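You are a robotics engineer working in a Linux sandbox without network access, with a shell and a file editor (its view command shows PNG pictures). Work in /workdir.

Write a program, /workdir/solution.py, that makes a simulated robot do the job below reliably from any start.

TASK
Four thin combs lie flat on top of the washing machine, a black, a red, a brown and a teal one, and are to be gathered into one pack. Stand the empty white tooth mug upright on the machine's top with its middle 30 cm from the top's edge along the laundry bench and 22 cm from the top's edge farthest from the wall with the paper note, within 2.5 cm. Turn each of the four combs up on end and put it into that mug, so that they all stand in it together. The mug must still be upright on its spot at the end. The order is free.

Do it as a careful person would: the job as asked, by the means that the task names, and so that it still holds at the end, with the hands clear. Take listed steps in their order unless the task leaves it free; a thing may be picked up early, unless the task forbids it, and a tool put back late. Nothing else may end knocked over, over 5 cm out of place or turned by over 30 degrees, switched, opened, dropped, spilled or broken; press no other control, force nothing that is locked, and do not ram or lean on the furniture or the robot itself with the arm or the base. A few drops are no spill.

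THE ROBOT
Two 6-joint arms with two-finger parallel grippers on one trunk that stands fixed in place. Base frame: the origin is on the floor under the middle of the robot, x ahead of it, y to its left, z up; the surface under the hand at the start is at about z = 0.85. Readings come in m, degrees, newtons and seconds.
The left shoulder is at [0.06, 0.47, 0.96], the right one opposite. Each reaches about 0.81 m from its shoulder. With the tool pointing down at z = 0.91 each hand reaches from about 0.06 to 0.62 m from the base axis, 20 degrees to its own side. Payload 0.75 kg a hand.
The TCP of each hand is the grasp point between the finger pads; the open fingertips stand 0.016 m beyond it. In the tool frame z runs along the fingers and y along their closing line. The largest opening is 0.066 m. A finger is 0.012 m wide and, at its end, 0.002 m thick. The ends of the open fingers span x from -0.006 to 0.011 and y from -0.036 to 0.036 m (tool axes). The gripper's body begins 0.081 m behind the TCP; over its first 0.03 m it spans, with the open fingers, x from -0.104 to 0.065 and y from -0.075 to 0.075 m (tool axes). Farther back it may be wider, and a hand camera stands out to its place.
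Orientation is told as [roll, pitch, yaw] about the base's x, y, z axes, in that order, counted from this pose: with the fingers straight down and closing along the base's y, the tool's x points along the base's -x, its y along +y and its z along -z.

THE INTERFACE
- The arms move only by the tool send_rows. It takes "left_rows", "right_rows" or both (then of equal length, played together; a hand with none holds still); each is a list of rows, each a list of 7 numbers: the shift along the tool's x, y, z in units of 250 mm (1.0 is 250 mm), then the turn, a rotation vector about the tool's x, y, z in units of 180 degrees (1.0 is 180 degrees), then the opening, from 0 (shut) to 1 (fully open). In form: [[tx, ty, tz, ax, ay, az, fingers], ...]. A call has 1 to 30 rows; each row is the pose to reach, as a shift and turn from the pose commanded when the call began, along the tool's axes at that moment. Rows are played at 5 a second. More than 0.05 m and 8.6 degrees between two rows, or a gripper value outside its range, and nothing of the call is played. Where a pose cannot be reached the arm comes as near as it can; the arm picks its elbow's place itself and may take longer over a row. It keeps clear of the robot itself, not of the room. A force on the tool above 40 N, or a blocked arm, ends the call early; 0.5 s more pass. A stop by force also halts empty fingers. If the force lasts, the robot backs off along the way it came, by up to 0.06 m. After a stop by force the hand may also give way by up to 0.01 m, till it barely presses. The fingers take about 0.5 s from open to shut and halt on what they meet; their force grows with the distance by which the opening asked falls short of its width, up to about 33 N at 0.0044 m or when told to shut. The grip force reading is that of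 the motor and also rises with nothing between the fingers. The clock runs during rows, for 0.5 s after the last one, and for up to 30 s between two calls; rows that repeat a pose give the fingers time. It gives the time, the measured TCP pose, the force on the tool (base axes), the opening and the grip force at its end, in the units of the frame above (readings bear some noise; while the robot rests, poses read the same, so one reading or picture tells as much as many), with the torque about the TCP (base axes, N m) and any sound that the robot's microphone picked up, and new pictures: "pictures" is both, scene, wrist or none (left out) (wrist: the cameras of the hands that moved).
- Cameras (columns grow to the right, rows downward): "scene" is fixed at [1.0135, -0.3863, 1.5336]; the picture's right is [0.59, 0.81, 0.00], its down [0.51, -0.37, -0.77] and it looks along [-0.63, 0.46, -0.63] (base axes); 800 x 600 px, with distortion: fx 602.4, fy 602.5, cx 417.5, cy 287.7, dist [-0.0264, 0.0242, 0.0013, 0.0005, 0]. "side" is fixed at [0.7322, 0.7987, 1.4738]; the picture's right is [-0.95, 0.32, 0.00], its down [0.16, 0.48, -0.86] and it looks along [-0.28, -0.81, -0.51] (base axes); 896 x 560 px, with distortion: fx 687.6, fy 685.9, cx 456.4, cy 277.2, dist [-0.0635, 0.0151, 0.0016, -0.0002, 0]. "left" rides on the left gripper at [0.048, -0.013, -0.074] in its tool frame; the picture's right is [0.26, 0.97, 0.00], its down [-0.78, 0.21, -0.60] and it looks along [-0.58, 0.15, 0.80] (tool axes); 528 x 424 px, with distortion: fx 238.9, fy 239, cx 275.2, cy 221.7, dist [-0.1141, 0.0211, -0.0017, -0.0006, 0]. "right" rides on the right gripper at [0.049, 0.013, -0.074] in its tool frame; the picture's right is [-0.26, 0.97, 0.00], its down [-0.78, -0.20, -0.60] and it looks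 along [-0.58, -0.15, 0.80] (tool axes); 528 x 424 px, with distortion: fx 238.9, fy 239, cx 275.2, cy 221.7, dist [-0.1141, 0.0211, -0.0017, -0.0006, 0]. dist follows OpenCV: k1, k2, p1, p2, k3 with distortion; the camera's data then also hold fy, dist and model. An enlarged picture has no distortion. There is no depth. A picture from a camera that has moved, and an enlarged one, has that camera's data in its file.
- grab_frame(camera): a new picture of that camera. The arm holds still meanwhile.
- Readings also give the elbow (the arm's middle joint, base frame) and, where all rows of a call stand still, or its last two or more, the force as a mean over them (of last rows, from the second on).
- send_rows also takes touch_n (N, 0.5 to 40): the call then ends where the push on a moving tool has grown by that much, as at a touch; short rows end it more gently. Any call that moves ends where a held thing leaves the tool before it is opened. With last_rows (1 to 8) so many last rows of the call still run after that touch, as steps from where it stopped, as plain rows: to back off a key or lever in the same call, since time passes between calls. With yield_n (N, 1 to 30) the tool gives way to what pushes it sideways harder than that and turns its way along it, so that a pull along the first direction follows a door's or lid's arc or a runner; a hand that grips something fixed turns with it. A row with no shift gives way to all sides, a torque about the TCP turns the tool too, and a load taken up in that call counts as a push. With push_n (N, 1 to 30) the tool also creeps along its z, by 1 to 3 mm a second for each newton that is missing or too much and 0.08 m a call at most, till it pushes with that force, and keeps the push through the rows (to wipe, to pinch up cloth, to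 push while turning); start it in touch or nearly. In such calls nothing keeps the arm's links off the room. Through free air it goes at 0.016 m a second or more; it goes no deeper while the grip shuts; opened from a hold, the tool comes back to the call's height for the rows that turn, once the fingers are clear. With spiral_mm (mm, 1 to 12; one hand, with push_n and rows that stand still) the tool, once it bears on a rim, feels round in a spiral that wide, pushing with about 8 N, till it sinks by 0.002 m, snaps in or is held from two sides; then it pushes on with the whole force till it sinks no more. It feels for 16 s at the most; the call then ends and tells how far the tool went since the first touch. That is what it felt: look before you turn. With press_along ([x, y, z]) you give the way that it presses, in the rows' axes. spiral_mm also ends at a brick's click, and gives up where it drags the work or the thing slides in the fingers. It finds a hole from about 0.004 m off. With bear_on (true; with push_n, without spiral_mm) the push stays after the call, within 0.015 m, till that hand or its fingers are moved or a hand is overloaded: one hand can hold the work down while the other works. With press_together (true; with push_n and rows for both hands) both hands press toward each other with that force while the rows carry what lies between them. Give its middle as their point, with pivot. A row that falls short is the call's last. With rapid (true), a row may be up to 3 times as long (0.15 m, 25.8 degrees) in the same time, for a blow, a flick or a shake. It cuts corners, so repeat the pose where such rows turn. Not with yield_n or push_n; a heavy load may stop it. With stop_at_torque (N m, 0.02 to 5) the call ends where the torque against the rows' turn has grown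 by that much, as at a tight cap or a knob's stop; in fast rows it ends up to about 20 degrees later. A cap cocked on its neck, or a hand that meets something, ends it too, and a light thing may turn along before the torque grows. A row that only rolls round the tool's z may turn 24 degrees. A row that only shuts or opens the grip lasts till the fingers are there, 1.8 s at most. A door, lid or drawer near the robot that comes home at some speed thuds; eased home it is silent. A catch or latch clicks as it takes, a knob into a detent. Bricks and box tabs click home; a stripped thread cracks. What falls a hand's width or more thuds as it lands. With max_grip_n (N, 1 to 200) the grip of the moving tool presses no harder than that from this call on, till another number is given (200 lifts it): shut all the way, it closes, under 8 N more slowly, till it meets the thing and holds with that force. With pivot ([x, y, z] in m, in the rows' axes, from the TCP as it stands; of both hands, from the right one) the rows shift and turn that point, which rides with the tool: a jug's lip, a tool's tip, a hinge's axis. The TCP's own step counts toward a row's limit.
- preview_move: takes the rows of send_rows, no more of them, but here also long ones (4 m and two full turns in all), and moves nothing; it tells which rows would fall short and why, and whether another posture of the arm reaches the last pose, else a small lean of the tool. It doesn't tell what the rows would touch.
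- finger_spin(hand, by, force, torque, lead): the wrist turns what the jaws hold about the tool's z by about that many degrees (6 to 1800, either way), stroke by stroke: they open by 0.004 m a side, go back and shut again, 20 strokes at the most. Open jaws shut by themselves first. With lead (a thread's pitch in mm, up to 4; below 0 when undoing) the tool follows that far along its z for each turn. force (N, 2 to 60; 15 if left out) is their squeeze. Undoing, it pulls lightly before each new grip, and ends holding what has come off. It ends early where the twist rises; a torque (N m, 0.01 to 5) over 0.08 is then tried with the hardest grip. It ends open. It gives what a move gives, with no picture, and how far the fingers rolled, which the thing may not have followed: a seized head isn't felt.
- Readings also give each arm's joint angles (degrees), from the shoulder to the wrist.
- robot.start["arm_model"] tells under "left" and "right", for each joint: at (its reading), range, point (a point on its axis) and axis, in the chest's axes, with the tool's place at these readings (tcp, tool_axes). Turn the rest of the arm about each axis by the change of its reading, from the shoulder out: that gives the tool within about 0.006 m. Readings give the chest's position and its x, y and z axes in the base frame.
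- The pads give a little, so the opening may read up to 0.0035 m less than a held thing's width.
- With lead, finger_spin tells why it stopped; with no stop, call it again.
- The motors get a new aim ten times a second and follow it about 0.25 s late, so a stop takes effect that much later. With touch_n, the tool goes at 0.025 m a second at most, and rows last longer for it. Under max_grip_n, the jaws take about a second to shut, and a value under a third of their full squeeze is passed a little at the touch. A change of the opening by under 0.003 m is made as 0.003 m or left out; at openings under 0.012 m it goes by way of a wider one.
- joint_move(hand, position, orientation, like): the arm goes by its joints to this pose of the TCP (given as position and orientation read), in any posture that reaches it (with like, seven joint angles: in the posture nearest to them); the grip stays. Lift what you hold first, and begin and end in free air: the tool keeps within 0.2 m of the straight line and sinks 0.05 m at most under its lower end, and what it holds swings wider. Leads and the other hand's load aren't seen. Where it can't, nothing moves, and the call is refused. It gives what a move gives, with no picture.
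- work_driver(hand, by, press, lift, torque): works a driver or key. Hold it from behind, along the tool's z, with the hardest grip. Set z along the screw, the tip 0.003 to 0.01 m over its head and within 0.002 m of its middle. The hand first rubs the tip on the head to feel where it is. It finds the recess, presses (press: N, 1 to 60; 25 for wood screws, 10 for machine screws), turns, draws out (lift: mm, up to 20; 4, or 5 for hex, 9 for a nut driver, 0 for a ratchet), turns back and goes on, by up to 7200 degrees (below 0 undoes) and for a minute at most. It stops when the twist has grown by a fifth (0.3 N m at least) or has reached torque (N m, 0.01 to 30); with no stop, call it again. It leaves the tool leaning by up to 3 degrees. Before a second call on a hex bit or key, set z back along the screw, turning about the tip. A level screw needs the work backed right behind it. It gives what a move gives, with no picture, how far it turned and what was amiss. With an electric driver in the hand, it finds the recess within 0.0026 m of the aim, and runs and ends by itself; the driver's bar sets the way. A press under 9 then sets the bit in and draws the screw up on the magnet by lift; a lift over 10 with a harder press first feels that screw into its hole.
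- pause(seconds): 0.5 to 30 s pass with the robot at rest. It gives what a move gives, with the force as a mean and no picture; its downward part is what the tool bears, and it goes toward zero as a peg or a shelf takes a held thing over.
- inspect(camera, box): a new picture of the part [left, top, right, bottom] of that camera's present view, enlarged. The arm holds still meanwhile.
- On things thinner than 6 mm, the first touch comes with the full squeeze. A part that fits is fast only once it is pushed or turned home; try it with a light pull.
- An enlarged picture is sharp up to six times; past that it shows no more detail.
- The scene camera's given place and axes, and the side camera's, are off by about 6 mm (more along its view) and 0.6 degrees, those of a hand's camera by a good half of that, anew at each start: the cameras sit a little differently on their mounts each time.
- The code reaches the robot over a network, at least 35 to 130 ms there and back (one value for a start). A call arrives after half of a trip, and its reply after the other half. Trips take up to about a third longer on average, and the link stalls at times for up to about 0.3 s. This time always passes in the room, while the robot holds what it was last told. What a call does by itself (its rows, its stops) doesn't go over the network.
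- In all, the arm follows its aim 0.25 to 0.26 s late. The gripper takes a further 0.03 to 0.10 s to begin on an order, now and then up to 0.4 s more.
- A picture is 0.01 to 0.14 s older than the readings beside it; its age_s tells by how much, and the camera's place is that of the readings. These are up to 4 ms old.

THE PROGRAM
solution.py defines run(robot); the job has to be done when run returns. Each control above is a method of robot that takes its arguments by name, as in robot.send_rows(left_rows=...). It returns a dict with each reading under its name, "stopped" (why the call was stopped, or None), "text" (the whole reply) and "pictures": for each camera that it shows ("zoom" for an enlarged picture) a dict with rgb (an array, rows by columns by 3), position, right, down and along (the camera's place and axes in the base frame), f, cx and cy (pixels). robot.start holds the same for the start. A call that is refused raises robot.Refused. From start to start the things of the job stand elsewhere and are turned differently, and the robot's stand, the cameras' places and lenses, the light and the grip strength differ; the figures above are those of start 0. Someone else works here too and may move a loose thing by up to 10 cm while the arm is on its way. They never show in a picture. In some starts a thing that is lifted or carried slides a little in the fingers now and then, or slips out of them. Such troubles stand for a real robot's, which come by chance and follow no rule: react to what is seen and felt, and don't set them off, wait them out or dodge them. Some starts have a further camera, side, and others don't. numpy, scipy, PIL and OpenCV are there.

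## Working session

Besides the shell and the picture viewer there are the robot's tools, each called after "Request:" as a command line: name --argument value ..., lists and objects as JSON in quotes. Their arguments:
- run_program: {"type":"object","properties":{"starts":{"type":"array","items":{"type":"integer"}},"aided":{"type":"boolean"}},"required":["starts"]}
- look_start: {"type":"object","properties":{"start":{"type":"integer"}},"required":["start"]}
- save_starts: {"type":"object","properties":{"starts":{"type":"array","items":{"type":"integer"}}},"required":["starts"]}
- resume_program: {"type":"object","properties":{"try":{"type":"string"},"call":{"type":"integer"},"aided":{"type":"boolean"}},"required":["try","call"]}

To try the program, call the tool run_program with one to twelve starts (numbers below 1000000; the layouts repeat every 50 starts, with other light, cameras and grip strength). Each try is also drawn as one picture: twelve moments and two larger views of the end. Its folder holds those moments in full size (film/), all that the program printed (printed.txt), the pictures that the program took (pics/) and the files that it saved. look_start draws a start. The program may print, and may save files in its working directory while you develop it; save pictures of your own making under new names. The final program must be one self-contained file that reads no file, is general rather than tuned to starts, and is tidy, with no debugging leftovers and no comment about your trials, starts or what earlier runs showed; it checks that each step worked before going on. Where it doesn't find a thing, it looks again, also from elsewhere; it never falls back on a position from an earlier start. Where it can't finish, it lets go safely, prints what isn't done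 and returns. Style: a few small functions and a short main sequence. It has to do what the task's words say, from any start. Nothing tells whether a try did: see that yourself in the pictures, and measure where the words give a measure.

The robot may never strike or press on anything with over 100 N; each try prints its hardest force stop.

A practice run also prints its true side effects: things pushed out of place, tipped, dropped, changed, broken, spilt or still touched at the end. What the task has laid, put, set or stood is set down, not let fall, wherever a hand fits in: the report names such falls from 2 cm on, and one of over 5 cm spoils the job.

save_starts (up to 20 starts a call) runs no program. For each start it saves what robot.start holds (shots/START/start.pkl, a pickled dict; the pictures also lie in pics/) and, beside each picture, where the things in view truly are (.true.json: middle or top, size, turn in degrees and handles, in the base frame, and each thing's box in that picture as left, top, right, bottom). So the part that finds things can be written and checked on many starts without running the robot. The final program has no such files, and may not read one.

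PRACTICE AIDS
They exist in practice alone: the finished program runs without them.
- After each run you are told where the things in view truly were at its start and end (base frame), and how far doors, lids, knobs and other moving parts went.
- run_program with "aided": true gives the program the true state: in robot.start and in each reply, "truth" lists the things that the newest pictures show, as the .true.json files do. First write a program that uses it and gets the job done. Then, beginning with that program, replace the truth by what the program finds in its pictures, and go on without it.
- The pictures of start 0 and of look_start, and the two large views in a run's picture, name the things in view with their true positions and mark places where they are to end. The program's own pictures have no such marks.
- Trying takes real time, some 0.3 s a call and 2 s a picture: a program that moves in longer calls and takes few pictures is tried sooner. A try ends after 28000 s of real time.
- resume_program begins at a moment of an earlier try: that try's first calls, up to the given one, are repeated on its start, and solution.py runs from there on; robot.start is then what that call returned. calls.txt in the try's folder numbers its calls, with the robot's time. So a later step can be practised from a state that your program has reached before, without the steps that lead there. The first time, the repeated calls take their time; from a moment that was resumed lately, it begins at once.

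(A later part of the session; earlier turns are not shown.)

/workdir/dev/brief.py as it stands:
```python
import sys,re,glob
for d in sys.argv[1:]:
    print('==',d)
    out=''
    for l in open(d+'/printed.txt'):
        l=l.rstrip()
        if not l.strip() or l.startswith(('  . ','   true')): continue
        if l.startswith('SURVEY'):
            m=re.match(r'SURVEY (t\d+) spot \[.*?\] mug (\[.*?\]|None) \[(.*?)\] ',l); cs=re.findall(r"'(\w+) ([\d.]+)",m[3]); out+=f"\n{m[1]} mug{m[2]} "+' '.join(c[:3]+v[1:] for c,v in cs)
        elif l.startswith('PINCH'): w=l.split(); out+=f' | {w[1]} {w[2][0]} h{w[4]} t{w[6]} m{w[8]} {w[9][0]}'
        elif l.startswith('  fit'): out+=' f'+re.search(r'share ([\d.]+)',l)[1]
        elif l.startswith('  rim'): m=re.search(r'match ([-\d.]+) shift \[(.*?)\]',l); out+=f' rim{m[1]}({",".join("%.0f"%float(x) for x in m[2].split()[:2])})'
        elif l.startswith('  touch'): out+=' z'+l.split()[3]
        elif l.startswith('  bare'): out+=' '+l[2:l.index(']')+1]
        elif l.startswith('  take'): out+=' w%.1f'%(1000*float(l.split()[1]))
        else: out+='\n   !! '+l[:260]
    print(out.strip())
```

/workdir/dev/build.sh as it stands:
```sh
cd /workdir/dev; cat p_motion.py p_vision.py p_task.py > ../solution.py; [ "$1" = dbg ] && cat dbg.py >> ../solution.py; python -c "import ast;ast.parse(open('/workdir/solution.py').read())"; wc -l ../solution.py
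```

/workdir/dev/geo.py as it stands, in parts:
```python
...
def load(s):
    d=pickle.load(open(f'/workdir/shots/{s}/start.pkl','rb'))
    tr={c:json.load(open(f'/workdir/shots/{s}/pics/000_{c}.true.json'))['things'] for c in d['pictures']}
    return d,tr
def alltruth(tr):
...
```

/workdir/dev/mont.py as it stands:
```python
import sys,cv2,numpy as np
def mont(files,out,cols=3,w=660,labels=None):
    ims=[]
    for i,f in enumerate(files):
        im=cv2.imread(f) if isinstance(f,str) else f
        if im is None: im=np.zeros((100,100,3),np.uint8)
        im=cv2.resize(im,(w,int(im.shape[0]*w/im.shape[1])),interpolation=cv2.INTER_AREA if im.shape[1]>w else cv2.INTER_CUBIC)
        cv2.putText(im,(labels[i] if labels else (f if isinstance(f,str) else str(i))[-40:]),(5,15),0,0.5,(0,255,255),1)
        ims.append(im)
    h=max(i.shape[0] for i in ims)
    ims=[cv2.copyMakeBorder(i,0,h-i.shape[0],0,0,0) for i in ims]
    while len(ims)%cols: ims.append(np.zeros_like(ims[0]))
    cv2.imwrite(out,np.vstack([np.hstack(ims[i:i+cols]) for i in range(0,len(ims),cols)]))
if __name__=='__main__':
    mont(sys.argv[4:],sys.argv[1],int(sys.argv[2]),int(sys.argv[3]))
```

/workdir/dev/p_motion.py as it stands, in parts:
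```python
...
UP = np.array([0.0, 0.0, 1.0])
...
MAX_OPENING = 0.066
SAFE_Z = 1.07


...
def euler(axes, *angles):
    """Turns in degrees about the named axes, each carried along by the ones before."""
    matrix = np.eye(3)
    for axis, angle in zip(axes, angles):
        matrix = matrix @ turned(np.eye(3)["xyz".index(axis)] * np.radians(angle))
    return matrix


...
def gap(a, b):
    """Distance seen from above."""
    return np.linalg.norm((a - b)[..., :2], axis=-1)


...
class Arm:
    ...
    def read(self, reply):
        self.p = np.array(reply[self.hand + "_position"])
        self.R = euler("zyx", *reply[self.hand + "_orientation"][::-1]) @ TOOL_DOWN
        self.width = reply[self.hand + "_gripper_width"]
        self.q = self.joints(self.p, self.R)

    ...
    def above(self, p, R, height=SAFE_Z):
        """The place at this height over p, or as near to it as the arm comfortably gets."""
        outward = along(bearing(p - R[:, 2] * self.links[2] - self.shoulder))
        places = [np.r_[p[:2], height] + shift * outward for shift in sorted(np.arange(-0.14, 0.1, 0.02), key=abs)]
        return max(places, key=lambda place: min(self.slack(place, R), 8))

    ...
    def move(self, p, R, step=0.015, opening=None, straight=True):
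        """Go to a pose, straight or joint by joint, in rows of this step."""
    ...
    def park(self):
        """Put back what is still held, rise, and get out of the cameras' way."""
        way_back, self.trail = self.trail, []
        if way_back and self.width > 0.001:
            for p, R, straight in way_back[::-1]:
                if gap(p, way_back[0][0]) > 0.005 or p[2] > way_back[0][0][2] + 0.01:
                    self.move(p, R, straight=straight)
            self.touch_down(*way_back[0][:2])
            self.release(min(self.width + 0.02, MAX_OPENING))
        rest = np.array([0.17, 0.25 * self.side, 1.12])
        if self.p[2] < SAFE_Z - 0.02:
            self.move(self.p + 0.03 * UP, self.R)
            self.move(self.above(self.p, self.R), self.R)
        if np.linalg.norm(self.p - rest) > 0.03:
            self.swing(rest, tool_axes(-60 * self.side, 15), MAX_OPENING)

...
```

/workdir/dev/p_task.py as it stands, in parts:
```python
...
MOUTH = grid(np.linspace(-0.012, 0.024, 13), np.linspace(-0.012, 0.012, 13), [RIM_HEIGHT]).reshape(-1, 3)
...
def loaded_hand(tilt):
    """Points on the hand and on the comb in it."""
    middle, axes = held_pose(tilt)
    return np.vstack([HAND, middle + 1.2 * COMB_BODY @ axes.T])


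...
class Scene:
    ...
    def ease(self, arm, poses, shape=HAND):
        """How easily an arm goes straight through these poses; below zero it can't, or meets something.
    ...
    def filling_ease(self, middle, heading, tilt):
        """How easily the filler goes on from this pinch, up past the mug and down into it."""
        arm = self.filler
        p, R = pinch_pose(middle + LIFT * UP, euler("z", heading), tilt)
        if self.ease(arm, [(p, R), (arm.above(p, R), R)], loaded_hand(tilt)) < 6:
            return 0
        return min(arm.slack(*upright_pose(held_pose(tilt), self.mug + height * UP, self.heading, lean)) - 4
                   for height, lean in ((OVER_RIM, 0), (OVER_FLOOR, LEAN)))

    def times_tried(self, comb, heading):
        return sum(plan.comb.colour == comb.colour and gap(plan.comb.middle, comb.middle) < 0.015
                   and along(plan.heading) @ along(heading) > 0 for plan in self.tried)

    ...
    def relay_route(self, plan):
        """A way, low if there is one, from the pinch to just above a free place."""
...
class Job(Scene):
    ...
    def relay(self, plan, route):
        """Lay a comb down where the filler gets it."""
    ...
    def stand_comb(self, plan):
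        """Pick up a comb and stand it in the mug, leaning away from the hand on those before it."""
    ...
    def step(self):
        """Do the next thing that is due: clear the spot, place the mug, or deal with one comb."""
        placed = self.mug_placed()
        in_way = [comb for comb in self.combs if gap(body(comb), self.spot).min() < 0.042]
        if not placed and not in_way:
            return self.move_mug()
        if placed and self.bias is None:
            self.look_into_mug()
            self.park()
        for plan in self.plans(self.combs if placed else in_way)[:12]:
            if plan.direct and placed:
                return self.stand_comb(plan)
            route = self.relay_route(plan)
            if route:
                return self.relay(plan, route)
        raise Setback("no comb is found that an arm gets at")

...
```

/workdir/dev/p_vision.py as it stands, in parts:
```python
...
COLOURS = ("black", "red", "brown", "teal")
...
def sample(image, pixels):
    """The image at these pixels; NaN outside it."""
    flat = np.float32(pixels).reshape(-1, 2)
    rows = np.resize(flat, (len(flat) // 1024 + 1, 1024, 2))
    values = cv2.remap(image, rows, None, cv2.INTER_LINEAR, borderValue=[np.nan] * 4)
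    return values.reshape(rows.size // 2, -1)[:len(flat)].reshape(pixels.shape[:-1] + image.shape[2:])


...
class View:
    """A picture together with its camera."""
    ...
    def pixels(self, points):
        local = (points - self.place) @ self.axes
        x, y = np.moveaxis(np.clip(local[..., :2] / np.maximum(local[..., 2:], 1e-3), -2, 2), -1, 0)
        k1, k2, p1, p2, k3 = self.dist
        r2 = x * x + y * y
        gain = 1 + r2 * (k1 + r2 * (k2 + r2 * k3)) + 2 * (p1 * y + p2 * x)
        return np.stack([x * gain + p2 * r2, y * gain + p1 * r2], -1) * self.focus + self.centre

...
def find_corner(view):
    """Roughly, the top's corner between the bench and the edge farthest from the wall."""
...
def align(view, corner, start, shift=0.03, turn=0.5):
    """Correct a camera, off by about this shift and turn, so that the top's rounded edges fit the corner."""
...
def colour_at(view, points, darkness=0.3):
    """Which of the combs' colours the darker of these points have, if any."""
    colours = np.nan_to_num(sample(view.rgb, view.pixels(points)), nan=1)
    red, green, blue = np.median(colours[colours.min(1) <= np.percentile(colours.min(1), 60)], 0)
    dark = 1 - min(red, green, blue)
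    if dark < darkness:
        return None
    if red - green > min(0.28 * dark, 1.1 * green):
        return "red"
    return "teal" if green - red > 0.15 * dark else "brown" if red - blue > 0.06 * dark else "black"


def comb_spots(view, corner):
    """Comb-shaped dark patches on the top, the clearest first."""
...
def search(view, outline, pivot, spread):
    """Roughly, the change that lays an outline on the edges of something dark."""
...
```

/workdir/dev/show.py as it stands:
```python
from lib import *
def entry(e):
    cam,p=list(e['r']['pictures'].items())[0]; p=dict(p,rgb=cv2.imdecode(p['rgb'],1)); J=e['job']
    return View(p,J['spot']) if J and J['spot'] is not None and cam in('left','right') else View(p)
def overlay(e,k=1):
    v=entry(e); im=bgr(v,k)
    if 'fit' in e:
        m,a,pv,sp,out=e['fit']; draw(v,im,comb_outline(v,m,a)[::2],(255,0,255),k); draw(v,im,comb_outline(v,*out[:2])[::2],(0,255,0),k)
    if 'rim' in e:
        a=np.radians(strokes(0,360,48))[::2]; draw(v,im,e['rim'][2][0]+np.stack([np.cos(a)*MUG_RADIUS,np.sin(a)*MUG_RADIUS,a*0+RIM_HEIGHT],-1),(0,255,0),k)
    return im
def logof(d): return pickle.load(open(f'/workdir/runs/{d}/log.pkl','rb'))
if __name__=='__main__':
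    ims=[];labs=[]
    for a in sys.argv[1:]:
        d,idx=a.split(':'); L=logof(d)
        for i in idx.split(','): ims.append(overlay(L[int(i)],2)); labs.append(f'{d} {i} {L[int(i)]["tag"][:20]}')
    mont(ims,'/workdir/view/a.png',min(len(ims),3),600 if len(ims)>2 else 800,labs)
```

View /workdir/runs/017_start36/film.png

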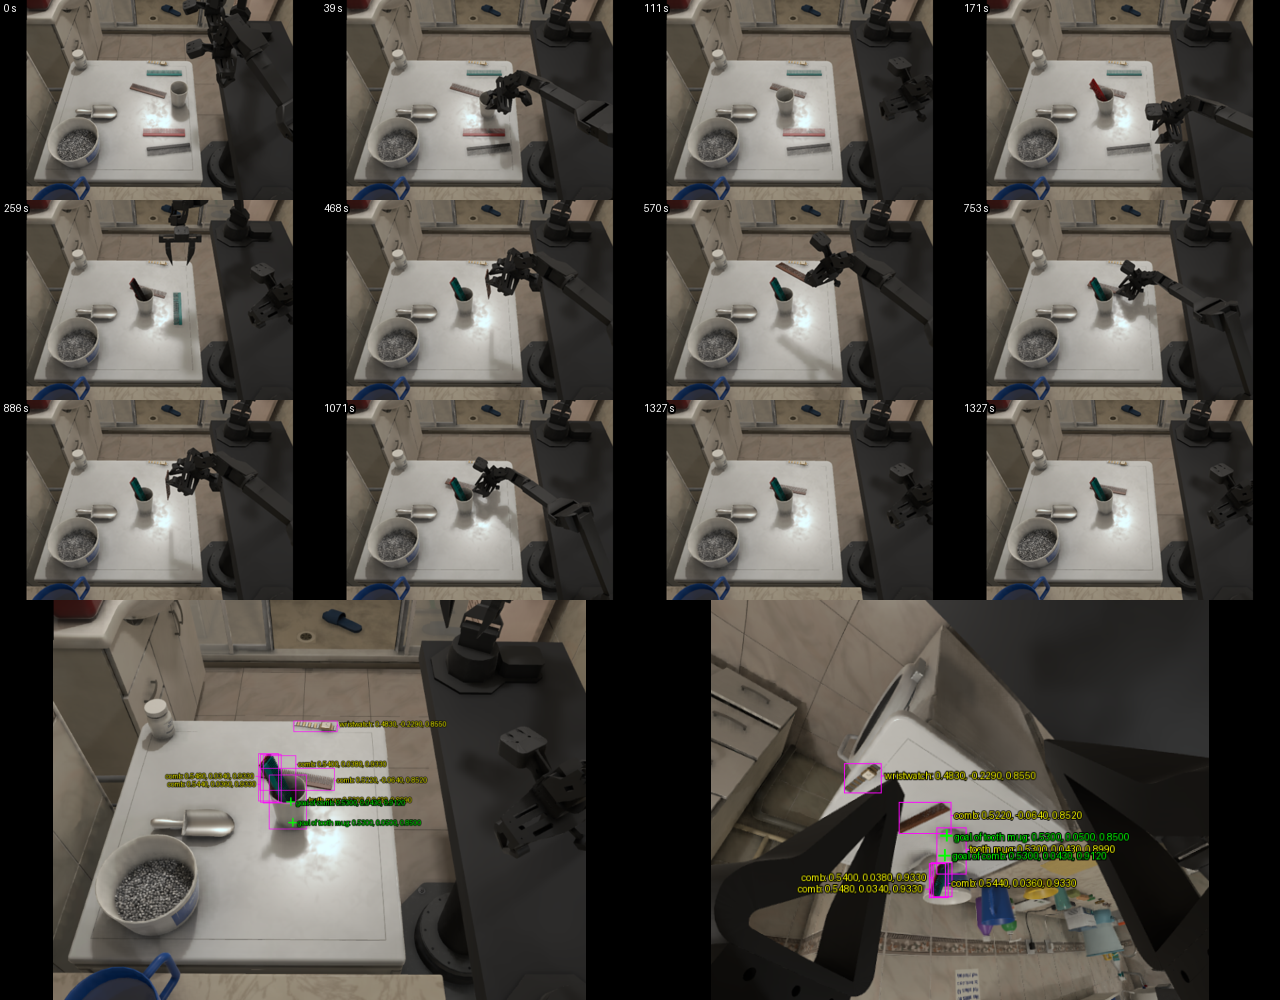

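```bash
cd /workdir/dev && grep -E "rim sight_mug<stand_comb|fit turn_up|note_foremost" ../runs/017_start36/printed.txt | head -24 | cut -c1-130
```

```text
  rim sight_mug<note_foremost<look_into_mug match 1.04 shift [-11.5  -5.5   0. ] pic 14
  fit turn_up<stand_comb share 0.91 shift [ 1.  -2.7  1.7] rot [-0.3  4.4 -0.2] pic 17
  rim sight_mug<stand_comb match 0.45 shift [ 2. -1.  0.] pic 18
  rim sight_mug<note_foremost<stand_comb match 0.80 shift [-3.  3.  0.] pic 20
  fit turn_up<stand_comb share 0.88 shift [-1.  -2.2  0.8] rot [ 0.   2.3 -0.2] pic 25
  rim sight_mug<stand_comb match 0.49 shift [-0.5  2.   0. ] pic 26
  rim sight_mug<note_foremost<stand_comb match 0.74 shift [-1.5 -0.5  0. ] pic 28
  fit turn_up<stand_comb share 0.91 shift [ 0.1 -2.   4.8] rot [-0.5  3.5 -0.7] pic 37
  rim sight_mug<stand_comb match 0.41 shift [0.5 2.  0. ] pic 38
  rim sight_mug<note_foremost<stand_comb match 0.72 shift [-1.5  0.   0. ] pic 40
  rim sight_mug<note_foremost<look_into_mug match 0.84 shift [-11.5  -3.    0. ] pic 45
  fit turn_up<stand_comb share 0.84 shift [-2.6 -2.4  2.8] rot [-1.5  1.1  1. ] pic 48
  rim sight_mug<stand_comb match 0.24 shift [3.5 3.  0. ] pic 49
  rim sight_mug<note_foremost<look_into_mug match 0.86 shift [-11.   -4.5   0. ] pic 52
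  fit turn_up<stand_comb share 0.83 shift [ -0.8  -2.9 -12.2] rot [0.2 2.5 0.7] pic 55
  rim sight_mug<stand_comb match 0.23 shift [5.5 0.5 0. ] pic 56
  rim sight_mug<note_foremost<look_into_mug match 0.84 shift [-12.   -3.5   0. ] pic 59
  fit turn_up<stand_comb share 0.84 shift [-2.7 -2.6  1.6] rot [-0.8  1.1  1.1] pic 62
  rim sight_mug<stand_comb match 0.20 shift [3.5 4.  0. ] pic 63
  rim sight_mug<note_foremost<look_into_mug match 0.80 shift [-12.  -4.   0.] pic 66
  fit turn_up<stand_comb share 0.87 shift [-2.8 -2.9  0.1] rot [-1.   0.9  1.4] pic 69
  rim sight_mug<stand_comb match 0.20 shift [7. 7. 0.] pic 70
  rim sight_mug<note_foremost<look_into_mug match 0.84 shift [-11.5  -3.5   0. ] pic 73
  fit turn_up<stand_comb share 0.68 shift [-1.9  1.5  6.8] rot [-0.9  1.   0.3] pic 76
```

```bash
cd /workdir/dev && python show.py 017_start36:38,40,45,49,70,76
```

```text
(no output)
```

View /workdir/view/a.png

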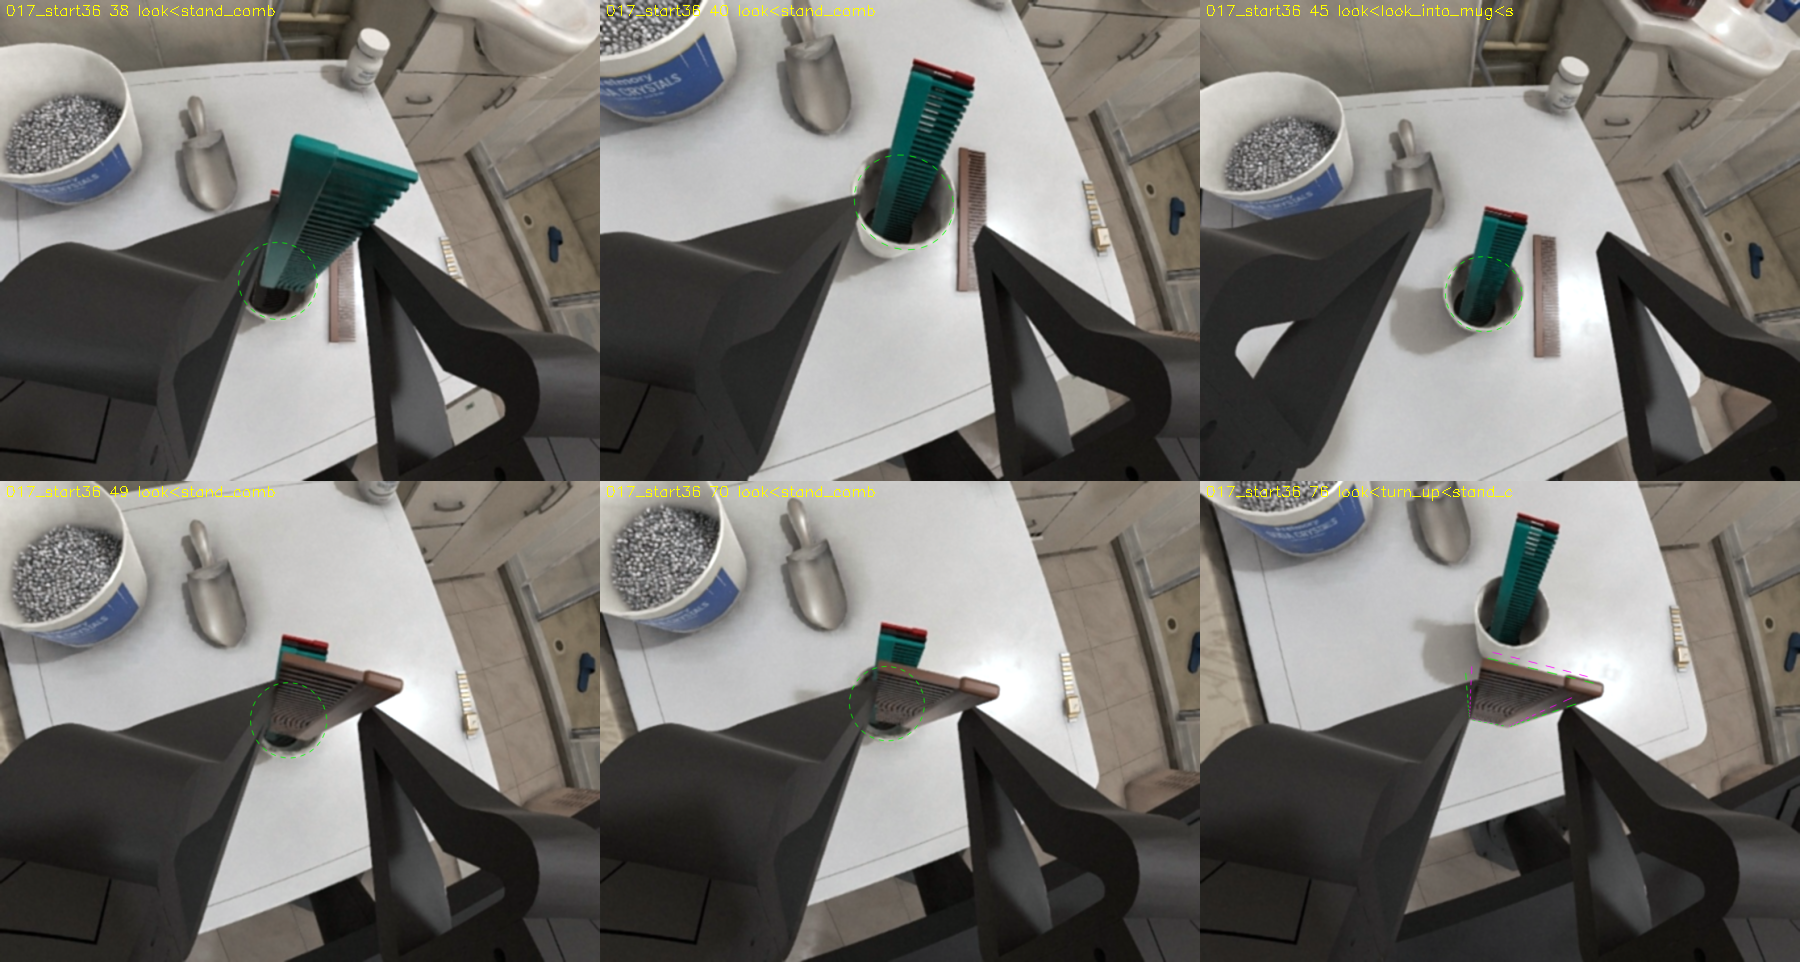

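```bash
cd /workdir/dev && cat > t_stats2.py <<'E'
import re,glob,pickle,numpy as np
from show import *
rows=[];F=[]
for d in sorted(glob.glob('/workdir/runs/01[367]*')):
    tilt=rot=None
    for l in open(d+'/printed.txt'):
        if l.startswith('PINCH'): tilt=int(l.split()[6])
        if 'fit turn_up' in l: rot=float(re.search(r'rot \[(.*?)\]',l)[1].split()[1]); sh=float(re.search(r'share ([\d.]+)',l)[1])
        if 'rim sight_mug<stand_comb' in l: rows.append((tilt,rot,float(re.search(r'match ([-\d.]+)',l)[1]),sh))
    if '013' in d: continue
    M=pickle.load(open(d+'/moves.pkl','rb')); tq={round(m['t']):m for m in M}
    for l in open(d+'/printed.txt'):
        m=re.match(r'  \. (\S+) (\w) t(\d+) .*F \[(.*?)\]',l)
        if m and int(m[3]) in tq: F.append((tq[int(m[3])]['q'][2],np.linalg.norm(eval(m[4])),int(d.split('start')[1]),m[1]))
R=np.array(rows)
for t in np.unique(R[:,0]): r=R[R[:,0]==t]; print('tilt',t,len(r),'rim',np.sort(r[:,2])[:6],'med',np.median(r[:,2]),'share min',r[:,3].min())
A=np.array([f[:3] for f in F])
for lo in range(10,70,5):
    a=A[(A[:,0]>=lo)&(A[:,0]<lo+5)]
    if len(a): print('bend',lo,len(a),'F 90%%/max %.0f %.0f'%(np.percentile(a[:,1],90),a[:,1].max()))
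print([(round(f[0]),round(f[1]),f[2],f[3][:16]) for f in F if f[1]>33])
print('in-mug darkness')
out=[]
for d in sorted(glob.glob('/workdir/runs/01[67]*')):
    d=d.split('/')[-1]; L=logof(d)
    for i,e in enumerate(L):
        if 'rim' in e and e['rim'][1]>0.02 and ('stand_comb' in e['tag'] or 'look_into' in e['tag']):
            v=entry(e); pts=e['rim'][2][0]+MOUTH@euler('z',e['job']['heading']).T
            c=np.nan_to_num(sample(v.rgb,v.pixels(pts)),nan=1); med=np.median(c[c.min(1)<=np.percentile(c.min(1),60)],0)
            out.append((e['filled']>0,1-med.min(),colour_at(v,pts,0),d,i,med.round(2)))
print('empty',[(round(float(o[1]),2),o[2]) for o in sorted([o for o in out if not o[0]],key=lambda o:-o[1])[:6]])
for col in COLOURS: print(col,[(round(float(o[1]),2),o[3][-2:],o[4],o[5].tolist().__repr__()[:0]) for o in sorted([o for o in out if o[0] and o[2]==col],key=lambda o:o[1])[:4]])
print([o for o in out if o[3]=='017_start36' and o[4] in (40,45)])
E
python t_stats2.py
```

```text
tilt 15.0 1 rim [0.56] med 0.56 share min 0.85
tilt 20.0 1 rim [0.56] med 0.56 share min 0.87
tilt 25.0 11 rim [0.46 0.53 0.55 0.66 0.69 0.73] med 0.73 share min 0.82
tilt 30.0 75 rim [0.41 0.42 0.43 0.43 0.45 0.45] med 0.59 share min 0.8
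tilt 35.0 3 rim [0.37 0.42 0.78] med 0.42 share min 0.86
tilt 40.0 3 rim [0.43 0.55 0.69] med 0.55 share min 0.88
tilt 45.0 12 rim [0.19 0.2  0.2  0.22 0.22 0.23] med 0.235 share min 0.77
tilt 50.0 2 rim [0.2 0.4] med 0.30000000000000004 share min 0.83
bend 15 8 F 90%/max 36 36
bend 20 13 F 90%/max 35 36
bend 25 48 F 90%/max 33 37
bend 30 61 F 90%/max 33 36
bend 35 85 F 90%/max 31 36
bend 40 97 F 90%/max 29 32
bend 45 121 F 90%/max 27 30
bend 50 147 F 90%/max 25 29
bend 55 147 F 90%/max 24 26
bend 60 149 F 90%/max 22 24
bend 65 171 F 90%/max 20 24
[(25, 34, 23, 'park<park'), (24, 35, 24, 'park<park'), (24, 36, 24, 'park<park'), (19, 35, 24, 'settle<stand_com'), (19, 36, 24, 'settle<stand_com'), (18, 35, 24, 'stand_comb'), (36, 36, 24, 'park<park'), (19, 34, 24, 'settle<stand_com'), (22, 34, 24, 'stand_comb'), (33, 36, 24, 'park<park'), (30, 33, 30, 'park<park'), (31, 33, 30, 'pinch<stand_comb'), (23, 34, 30, 'settle<stand_com'), (30, 34, 31, 'park<park'), (25, 37, 33, 'park<park'), (30, 35, 33, 'pinch<stand_comb'), (29, 35, 34, 'park<park'), (29, 34, 35, 'move_mug'), (18, 35, 35, 'park<park'), (35, 35, 35, 'park<park'), (32, 34, 38, 'park<park'), (32, 33, 38, 'pinch<stand_comb')]
in-mug darkness
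empty [(0.76, 'black'), (0.76, 'black'), (0.75, 'black'), (0.74, 'black'), (0.73, 'black'), (0.73, 'black')]
black [(0.89, '22', 16, ''), (0.89, '37', 12, ''), (0.9, '25', 36, ''), (0.9, '33', 24, '')]
red [(0.87, '33', 12, ''), (0.88, '39', 12, ''), (0.9, '30', 40, ''), (0.9, '35', 12, '')]
brown [(0.85, '25', 12, ''), (0.87, '34', 12, ''), (0.88, '21', 12, ''), (0.88, '27', 12, '')]
teal [(0.91, '31', 12, ''), (0.93, '22', 56, ''), (0.93, '39', 44, ''), (0.94, '36', 59, '')]
[(True, np.float32(0.935274), 'black', '017_start36', 40, array([0.06, 0.18, 0.17], dtype=float32)), (True, np.float32(0.9423365), 'teal', '017_start36', 45, array([0.06, 0.2 , 0.19], dtype=float32))]
```

```bash
cd /workdir/dev && cat > t_col3.py <<'E'
import re,glob
from show import *
out={c:[] for c in COLOURS}
for d in sorted(glob.glob('/workdir/runs/01[367]*')):
    L=logof(d.split('/')[-1])
    for l in open(d+'/printed.txt'):
        if l.startswith('PINCH'): col=l.split()[1]
        if re.search(r'rim \S*stand_comb',l):
            i=int(l.split()[-1]); e=L[i]
            if e['rim'][1]<0.02: continue
            v=entry(e); pts=e['rim'][2][0]+MOUTH@euler('z',e['job']['heading']).T
            c=np.nan_to_num(sample(v.rgb,v.pixels(pts)),nan=1); out[col].append((*np.median(c[c.min(1)<=np.percentile(c.min(1),60)],0),colour_at(v,pts,0.81)==col))
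for c,o in out.items():
    r,g,b,ok=np.array(o).T; rng=lambda x:np.round(np.percentile(x,[0,10,90,100]),3)
    print(c,len(o),'wrong',int((ok==0).sum()),'g-r',rng(g-r),'(g-r)/r',rng((g-r)/r),'r-b',rng(r-b),'(r-b)/b',rng((r-b)/b),'(r-g)/g',rng((r-g)/g),sep='\n   ' if 0 else ' ')
E
python t_col3.py
```

```text
black 25 wrong 0 g-r [-0.042 -0.014 -0.001  0.001] (g-r)/r [-0.293 -0.164 -0.006  0.015] r-b [0.    0.006 0.018 0.045] (r-b)/b [0.003 0.071 0.272 0.456] (r-g)/g [-0.015  0.006  0.197  0.415]
red 24 wrong 0 g-r [-0.363 -0.324 -0.191 -0.167] (g-r)/r [-0.805 -0.798 -0.612 -0.553] r-b [0.176 0.2   0.327 0.362] (r-b)/b [1.395 1.788 4.073 4.415] (r-g)/g [1.235 1.578 3.942 4.124]
brown 24 wrong 0 g-r [-0.1   -0.097 -0.066 -0.053] (g-r)/r [-0.4   -0.368 -0.321 -0.316] r-b [0.084 0.097 0.15  0.152] (r-b)/b [0.828 1.017 1.327 1.44 ] (r-g)/g [0.462 0.473 0.583 0.667]
teal 25 wrong 1 g-r [0.12  0.166 0.31  0.364] (g-r)/r [ 1.855  2.311  7.779 15.099] r-b [-0.357 -0.297 -0.153 -0.11 ] (r-b)/b [-0.937 -0.88  -0.68  -0.629] (r-g)/g [-0.938 -0.884 -0.698 -0.65 ]
```

```bash
cd /workdir/dev && python - <<'E'
def sub(f, pairs):
    s=open(f).read()
    for a,b in pairs:
        assert s.count(a)==1,(f,a); s=s.replace(a,b)
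    open(f,'w').write(s)
sub('p_motion.py',[('SAFE_Z = 1.07\n','LOW_Z, SAFE_Z = 0.98, 1.07\n'),
('''        if self.p[2] < SAFE_Z - 0.02:
            self.move(self.p + 0.03 * UP, self.R)
''','''        if self.p[2] < LOW_Z:
            self.move(self.p + 0.03 * UP, self.R)
        if self.p[2] < SAFE_Z - 0.02:
''')])
sub('p_vision.py',[('''    if red - green > min(0.28 * dark, 1.1 * green):
        return "red"
    return "teal" if green - red > 0.15 * dark else "brown" if red - blue > 0.06 * dark else "black"
''','''    if red - green > min(0.28 * dark, 0.95 * green):
        return "red"
    if green - red > min(0.15 * dark, 0.8 * red):
        return "teal"
    return "brown" if red - blue > 0.06 * dark else "black"
''')])
sub('p_task.py',[
('''        """How easily the filler goes on from this pinch, up past the mug and down into it."""
''','''        """How easily the filler goes on from this pinch, up past the mug and down into it.

        A comb that is pinched at a large tilt would hide the mug's rim from the hand's camera."""
'''),
('''        if self.ease(arm, [(p, R), (arm.above(p, R), R)], loaded_hand(tilt)) < 6:''',
 '''        if tilt > 35 or self.ease(arm, [(p, R), (arm.above(p, R), R)], loaded_hand(tilt)) < 6:'''),
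('''        """Do the next thing that is due: clear the spot, place the mug, or deal with one comb."""
''','''        """Do the next thing that is due: clear the spot, place the mug, or deal with one comb.

        A comb that fails twice from where it lies is laid somewhere else first."""
'''),
('''            if plan.direct and placed:
                return self.stand_comb(plan)
            route = self.relay_route(plan)
            if route:
                return self.relay(plan, route)
''','''            direct = plan.direct and placed
            route = (not direct or self.times_tried(plan.comb, plan.heading) > 1) and self.relay_route(plan)
            if route:
                return self.relay(plan, route)
            if direct:
                return self.stand_comb(plan)
''')])
E
sh build.sh dbg; export OMP_NUM_THREADS=1 OPENBLAS_NUM_THREADS=1; python t_col3.py | cut -c1-22; sed -i 's/Pool(4)/Pool(2)/' t_plan2.py; time python t_plan2.py 3
```

```text
933 ../solution.py
black 25 wrong 0 g-r [
red 24 wrong 0 g-r [-0
brown 24 wrong 0 g-r [
teal 25 wrong 0 g-r [0
ok 150 of 150 relays [  3  27 117   3] high 16 time [4.6 7.4]
rooms mm [ 6. 15. 17. 29. 46.] tighter<12mm 0 slack [ 7. 11. 14. 18. 23.] tilts (array([15., 20., 25., 30., 35.]), array([  9,   9,  86, 406,  90]))
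real	5m33.546s
user	10m38.103s
sys	0m0.604s
```

```bash
cd /workdir/dev && cat t_full.py | head -40; ls ../shots | wc -l
```

```text
from show import *
for d in sys.argv[1:]:
    L=[e for e in logof(d) if e['tag'].startswith('survey')]; out={}; done=set()
    C=L[-1]['job']['spot']-SPOT
    for e in L:
        cam=list(e['r']['pictures'])[0]; k=(cam,len(e['inside']))
        if k in done or k[1]==0: continue
        done.add(k); v=entry(e); sh=align(v,C,find_corner(v)); f,ma=find_mug([v],C+SPOT,0.26)
        fp=[f'{c.colour}{c.match:.2f}' for c in comb_spots(v,C) if c.match>0.55 and (c.colour in e['inside'])]
        out.setdefault(cam,[]).append(f'{ma:.2f}/{gap(f,e["job"]["mug"])*1000:.0f}'+''.join(fp))
    print(d,out)
50
```

Request:
run_program --starts '[36,35]'

```text
start 36: the program ran to its end; ended at 539 s after 367 calls; force stops 0; side effects: none; picture: runs/018_start36/film.png
truly, at the start (base frame, m): tooth mug middle [0.39, 0.008, 0.899], turned -90.0 degrees; washing machine top top [0.65, 0.16, 0.85], turned -90.0 degrees; comb middle [0.45, -0.162, 0.852], turned 0.0 degrees; comb middle [0.522, -0.053, 0.852], turned -19.0 degrees; comb middle [0.45, 0.158, 0.852], turned 0.0 degrees; comb middle [0.431, 0.231, 0.852], turned -173.0 degrees; wristwatch middle [0.483, -0.229, 0.855], turned 170.0 degrees
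truly, at the end (base frame, m): tooth mug middle [0.528, 0.035, 0.899], turned -96.0 degrees; washing machine top top [0.65, 0.16, 0.85], turned -90.0 degrees; comb middle [0.539, 0.029, 0.934], turned -27.0 degrees; comb middle [0.535, 0.031, 0.934], turned 153.0 degrees; comb middle [0.543, 0.027, 0.934], turned 153.0 degrees; comb middle [0.547, 0.023, 0.934], turned -27.0 degrees; wristwatch middle [0.483, -0.229, 0.855], turned 170.0 degrees

start 35: the program ran to its end; ended at 354 s after 222 calls; force stops 0; side effects: none; picture: runs/018_start35/film.png
truly, at the start (base frame, m): tooth mug middle [0.446, 0.061, 0.899], turned 30.0 degrees; washing machine top top [0.7, 0.16, 0.85], turned -90.0 degrees; comb middle [0.504, -0.118, 0.852], turned -6.0 degrees; comb middle [0.532, -0.05, 0.852], turned 0.0 degrees; comb middle [0.518, 0.205, 0.852], turned 160.0 degrees; comb middle [0.538, 0.309, 0.852], turned -10.0 degrees; wristwatch middle [0.565, -0.187, 0.855], turned 170.0 degrees; washing machine soap drawer middle [0.477, -0.108, 0.742], slid to 0.0 (shut 0.0, open 0.2)
truly, at the end (base frame, m): tooth mug middle [0.583, 0.039, 0.899], turned 17.0 degrees; washing machine top top [0.7, 0.16, 0.85], turned -90.0 degrees; comb middle [0.595, 0.034, 0.934], turned -22.0 degrees; comb middle [0.591, 0.036, 0.934], turned -22.0 degrees; comb middle [0.603, 0.03, 0.934], turned -22.0 degrees; comb middle [0.599, 0.032, 0.934], turned 158.0 degrees
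truly, parts that move: washing machine soap drawer slides from 0 (shut) to 200 (open) mm: 0 at the start, 0 to 0 on the way, 0 at the end
```

```bash
cd /workdir/dev && python brief.py ../runs/018_start36 ../runs/017_start3[3478] ../runs/017_start39 | cut -c1-200; cat > t_col4.py <<'E'
from lib import *
from multiprocessing import Pool
def one(s):
    d,tr=geo.load(s); top,cs,m=geo.alltruth(tr); C=np.array(top['top'])+[-0.34,0.19,0]; out=[]
    for cam in ('scene','side'):
        if cam not in d['pictures']: continue
        v=View(d['pictures'][cam]); align(v,C,find_corner(v))
        for c in comb_spots(v,C):
            for n,t in zip(('teal','brown','red','black'),cs):
                if c.match>0.66 and gap(c.middle,np.array(t['centre']))<0.02: out.append((s,cam,n,c.colour))
    return out
if __name__=='__main__':
    cv2.setNumThreads(1); R=sum(Pool(2).map(one,range(50)),[]); print(len(R),[r for r in R if r[2]!=r[3]])
E
OMP_NUM_THREADS=1 python t_col4.py
```

```text
== ../runs/018_start36
t6 mug[-141.  -37.] red.97 bla.95 tea.99 bro.97 rim1.04(-7,-6) rim0.74(-3,-1) w4.8 z-0.5
t39 mug[-4. -6.] bro.97 red.96 bla.95 tea.99 rim1.04(-12,-6) | red l h0 t30 m30 d f1.00 f0.19
   !! Looking again, as the red comb is not where it was seen.
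t73 mug[-4. -8.] bro.97 red.71 bla.95 tea.99 | black l h6 t30 m30 d f1.00 f1.00 z-1.8 w32.8 f0.69 f0.85 rim0.50(2,0) rim0.76(-2,1)
t127 mug[-3. -9.] red.71 tea.99 bro.97 | red l h0 t35 m21 d f1.00 f1.00 z-1.5 w32.8 f0.84 rim0.47(1,2) rim0.79(-2,1)
t179 mug[ -2. -12.] tea.99 bro.97 | teal r h0 t30 m19 r f1.00 f0.98 z+3.3 w33.0
   !!   STOPPED time_s: 202.2 | left_position: [0.1683, 0.2528, 1.1171] | left_orientation: [0.2, -14.6, -60.2] | left_ft_force: [2.0, -0.1, 2.4] | left_ft_torque: [0.02, 0.17, -0.01] | left_gripper_w
   !! Looking again, as the right arm did not get there: stopped in row 4 (right hand): the held thing left the tool; the commanded pose is now the measured one.
t209 mug[ -3. -11.] tea.99 bro.97 | teal r h0 t30 m9 r f1.00 f1.00 z+3.7 w33.0 z+3.4
t255 mug[ -2. -12.] tea.99 bro.97 | teal l h270 t30 m30 d f1.00 f0.93 z-2.5 w33.0 f0.90 rim0.45(-1,4) rim0.71(-2,-1)
t310 mug[ -3. -11.] bro.97 | brown l h342 t50 m4 r f1.00 f0.97 z-1.0 w32.8 z-9.3
t363 mug[ -3. -11.] bro.97 | brown l h267 t35 m29 d f0.98 f1.00 z-2.4 w33.0 f0.54 f0.55 f0.67 f0.71
   !! Looking again, as the comb is not seen clearly in the fingers. z+0.0
t444 mug[ -3. -11.] bro.97 | brown r h87 t30 m19 r f1.00 f0.99 z+2.5 w32.8 z+2.1
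t483 mug[ -3. -11.] bro.97 | brown l h270 t30 m20 d f1.00 f1.00 z-2.0 w33.0 f0.83 rim0.34(1,2) rim0.62(-3,-1)
t539 mug[ -3. -10.] 
   !! The four combs stand in the mug on its spot.
== ../runs/017_start33
t6 mug[-130.  -17.] bla.89 red.98 tea.99 bro.98 rim1.03(-12,12) rim0.82(8,-0) w2.7 z+0.6
t42 mug[ 8. -2.] bla.89 bro.98 red.88 tea.99 rim0.99(-10,10) | red l h351 t30 m30 d f1.00 f1.00 z+5.7 w33.0 f0.89 rim0.49(-0,2) rim0.69(5,4)
t112 mug[ 9. -3.] bla.89 bro.98 tea.99 | black l h57 t25 m29 d f0.99 f0.70
   !! Looking again, as the black comb is not where it was seen.
t134 mug[ 9. -3.] bro.98 bla.95 tea.99 | black l h57 t25 m28 d f1.00 f1.00 z+5.9 w33.0 f0.86 rim0.46(2,6) rim0.75(6,2)
t194 mug[10. -4.] bro.98 tea.99 | brown l h351 t30 m21 d f1.00 f1.00 z+5.5 w33.0 f0.87 rim0.47(-1,2) rim0.73(6,6)
t249 mug[ 9. -5.] tea.99 | teal r h12 t30 m19 r f1.00 f1.00 z+4.4 w33.0 z-0.9
t298 mug[ 9. -5.] tea.98 | teal l h270 t30 m30 d f1.00 f0.98 z+6.1 w33.0 f0.88 rim0.43(-1,3) rim0.70(6,5)
t355 mug[ 9. -4.] 
   !! The four combs stand in the mug on its spot.
== ../runs/017_start34
t6 mug[-164.    3.] bla.83 tea.87 bro.87 red.97 rim0.84(-8,5) rim0.58(-0,-2) w4.6 z+2.1
t42 mug[-2.  1.] bla.82 bro.88 tea.87 red.90 rim0.98(-10,8) | brown r h0 t25 m30 d f1.00 f0.94 z-1.6 w32.9 f0.89 rim0.78(-0,-0) rim0.93(2,-2)
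t112 mug[-2.  2.] bla.82 tea.87 red.90 | teal r h0 t25 m30 d f1.00 f0.97 z-0.4 w32.9 f0.94 rim0.66(-1,-0) rim0.82(4,-4)
t166 mug[0. 2.] bla.82 red.91 | black l h24 t30 m19 r f1.00 f1.00 z+5.7 w32.9 z+3.2
t209 mug[0. 2.] red.90 bla.97 | black r h90 t30 m29 d f1.00 f0.99 z+0.4 w32.9 f0.90 rim0.64(-0,1) rim0.71(2,-4)
t266 mug[1. 3.] red.90 | red l h330 t25 m19 r f1.00 f1.00 bare [20. 15.] z+4.9 w33.2 z+0.1
t307 mug[0. 3.] red.97 | red r h87 t25 m30 d f1.00 f0.99 z-0.4 w32.9 f0.91 rim0.79(-2,-1) rim0.77(1,-4)
t365 mug[0. 4.] 
   !! The four combs stand in the mug on its spot.
== ../runs/017_start37
t6 mug[-149.   19.] bro.97 bla.95 red.95 tea.99 rim1.02(-10,7) rim0.73(1,1) w5.2 z+0.9
t42 mug[ 2. -8.] bla.96 red.95 tea.99 bro.97 rim1.02(-9,10) | black l h18 t30 m30 d f1.00 f1.00 z+2.5 w32.8 f0.93 rim0.68(-1,-1) rim0.89(-2,2)
t113 mug[ 3. -8.] red.95 tea.99 bro.97 | red l h0 t30 m30 d f1.00 f1.00 z+2.3 w32.8 f0.91 rim0.63(-2,-2) rim0.88(0,2)
t168 mug[ 4. -8.] tea.99 bro.97 | brown l h357 t45 m23 d f1.00 f0.98 z+2.2 w32.8 f0.80 rim0.35(-0,-3) rim0.80(0,0)
t224 mug[ 5. -9.] tea.99 | teal r h0 t30 m19 r f1.00 f1.00 z+4.1 w32.8 z+6.2
t269 mug[ 5. -9.] tea.98 | teal l h270 t30 m30 d f1.00 f1.00 z+2.0 w32.8 f0.93 rim0.48(-2,0) rim0.77(-1,1)
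t326 mug[ 6. -7.] 
   !! The four combs stand in the mug on its spot.
== ../runs/017_start38
t6 mug[-190.    4.] red.85 tea.99 bla.97 bro.96 rim1.02(2,-12) rim0.54(-1,2) w5.0 z+0.8
t43 mug[ 4. -3.] red.86 bro.96 tea.99 bla.97 rim0.96(-2,-6) | brown r h0 t25 m30 d f1.00 f1.00 z-0.1 w32.9 f0.87 rim0.75(0,1) rim0.91(0,-2)
t114 mug[ 4. -2.] red.86 bla.97 tea.99 | teal r h354 t25 m30 d f1.00 f1.00 z-0.2 w32.9 f0.82 rim0.82(-1,0) rim0.97(2,-2)
t170 mug[ 6. -2.] red.86 bla.97 | red r h24 t35 m23 d f1.00 f1.00 z+0.5 w32.9 f0.94 rim0.78(-2,1) rim0.91(1,-2)
t223 mug[ 5. -1.] bla.97 | black l h357 t30 m19 r f1.00 f1.00 z+0.7 w32.9 z+6.1
t270 mug[ 6. -2.] bla.98 | black r h90 t30 m29 d f1.00 f1.00 z+0.3 w32.9 f0.88 rim0.74(-2,0) rim0.94(1,-2)
t329 mug[6. 0.] 
   !! The four combs stand in the mug on its spot.
== ../runs/017_start39
t6 mug[-194.  -38.] red.97 bro.98 tea.99 bla.95 rim0.96(-2,6) rim0.84(2,-0) w5.2 z+2.5
t42 mug[8. 2.] red.85 bro.98 tea.99 bla.94 rim0.96(-4,10) | red l h348 t30 m31 d f1.00 f1.00 z+0.8 w33.1 f0.91 rim0.53(-1,-1) rim0.70(1,1)
t112 mug[9. 2.] bro.98 tea.99 bla.95 | black l h357 t25 m29 d f1.00 f1.00 z+1.1 w33.1 f0.90 rim0.53(-2,-0) rim0.74(1,0)
t169 mug[9. 2.] bro.98 tea.99 | brown r h0 t30 m19 r f1.00 f1.00 z+5.5 w33.1 z+0.6
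t213 mug[8. 2.] tea.99 bro.95 | brown l h270 t30 m31 d f1.00 f1.00 z+0.2 w33.1 f0.89 rim0.52(0,-1) rim0.73(0,2)
t272 mug[9. 2.] tea.99 | teal r h3 t30 m19 r f1.00 f1.00 z+5.5 w33.1 z+1.1
t316 mug[9. 0.] tea.97 | teal l h270 t30 m31 d f1.00 f1.00 z+0.4 w33.1 f0.84 rim0.43(-2,-0) rim0.78(1,2)
t373 mug[8. 0.] 
   !! The four combs stand in the mug on its spot.
372 []
```

```bash
cd /workdir/dev && grep -E "fit turn_up.* 0\.[567]|rim sight_mug<stand_comb match 0.3|share 0.19" ../runs/018_start36/printed.txt | cut -c1-130; python show.py 018_start36:$(grep -E "fit turn_up.* 0\.[567]|rim sight_mug<stand_comb match 0.3" ../runs/018_start36/printed.txt | awk '{print $NF}' | paste -sd,)
```

```text
  fit pinch<stand_comb share 0.19 shift [  2.4 -26.1   5.3] rot [ -6.8  -2.4 -11.8] pic 8
  fit turn_up<stand_comb share 0.69 shift [-0.2 -2.6  1.5] rot [ 0.8  3.  -0.3] pic 13
  fit turn_up<stand_comb share 0.85 shift [-0.3 -2.3  1.9] rot [ 0.5  3.1 -0.3] pic 14
  fit turn_up<stand_comb share 0.54 shift [-1.8  2.8  9.6] rot [ 0.9  1.1 -2.8] pic 50
  fit turn_up<stand_comb share 0.55 shift [-0.9  1.4  1.8] rot [ 0.9  0.8 -2.9] pic 51
  fit turn_up<stand_comb share 0.67 shift [-1.1  0.9 -1.6] rot [-0.5  1.7 -2.1] pic 52
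  fit turn_up<stand_comb share 0.71 shift [-0.6  0.3 -7.5] rot [ 0.1  1.5 -2.3] pic 53
  rim sight_mug<stand_comb match 0.34 shift [1. 2. 0.] pic 63
```

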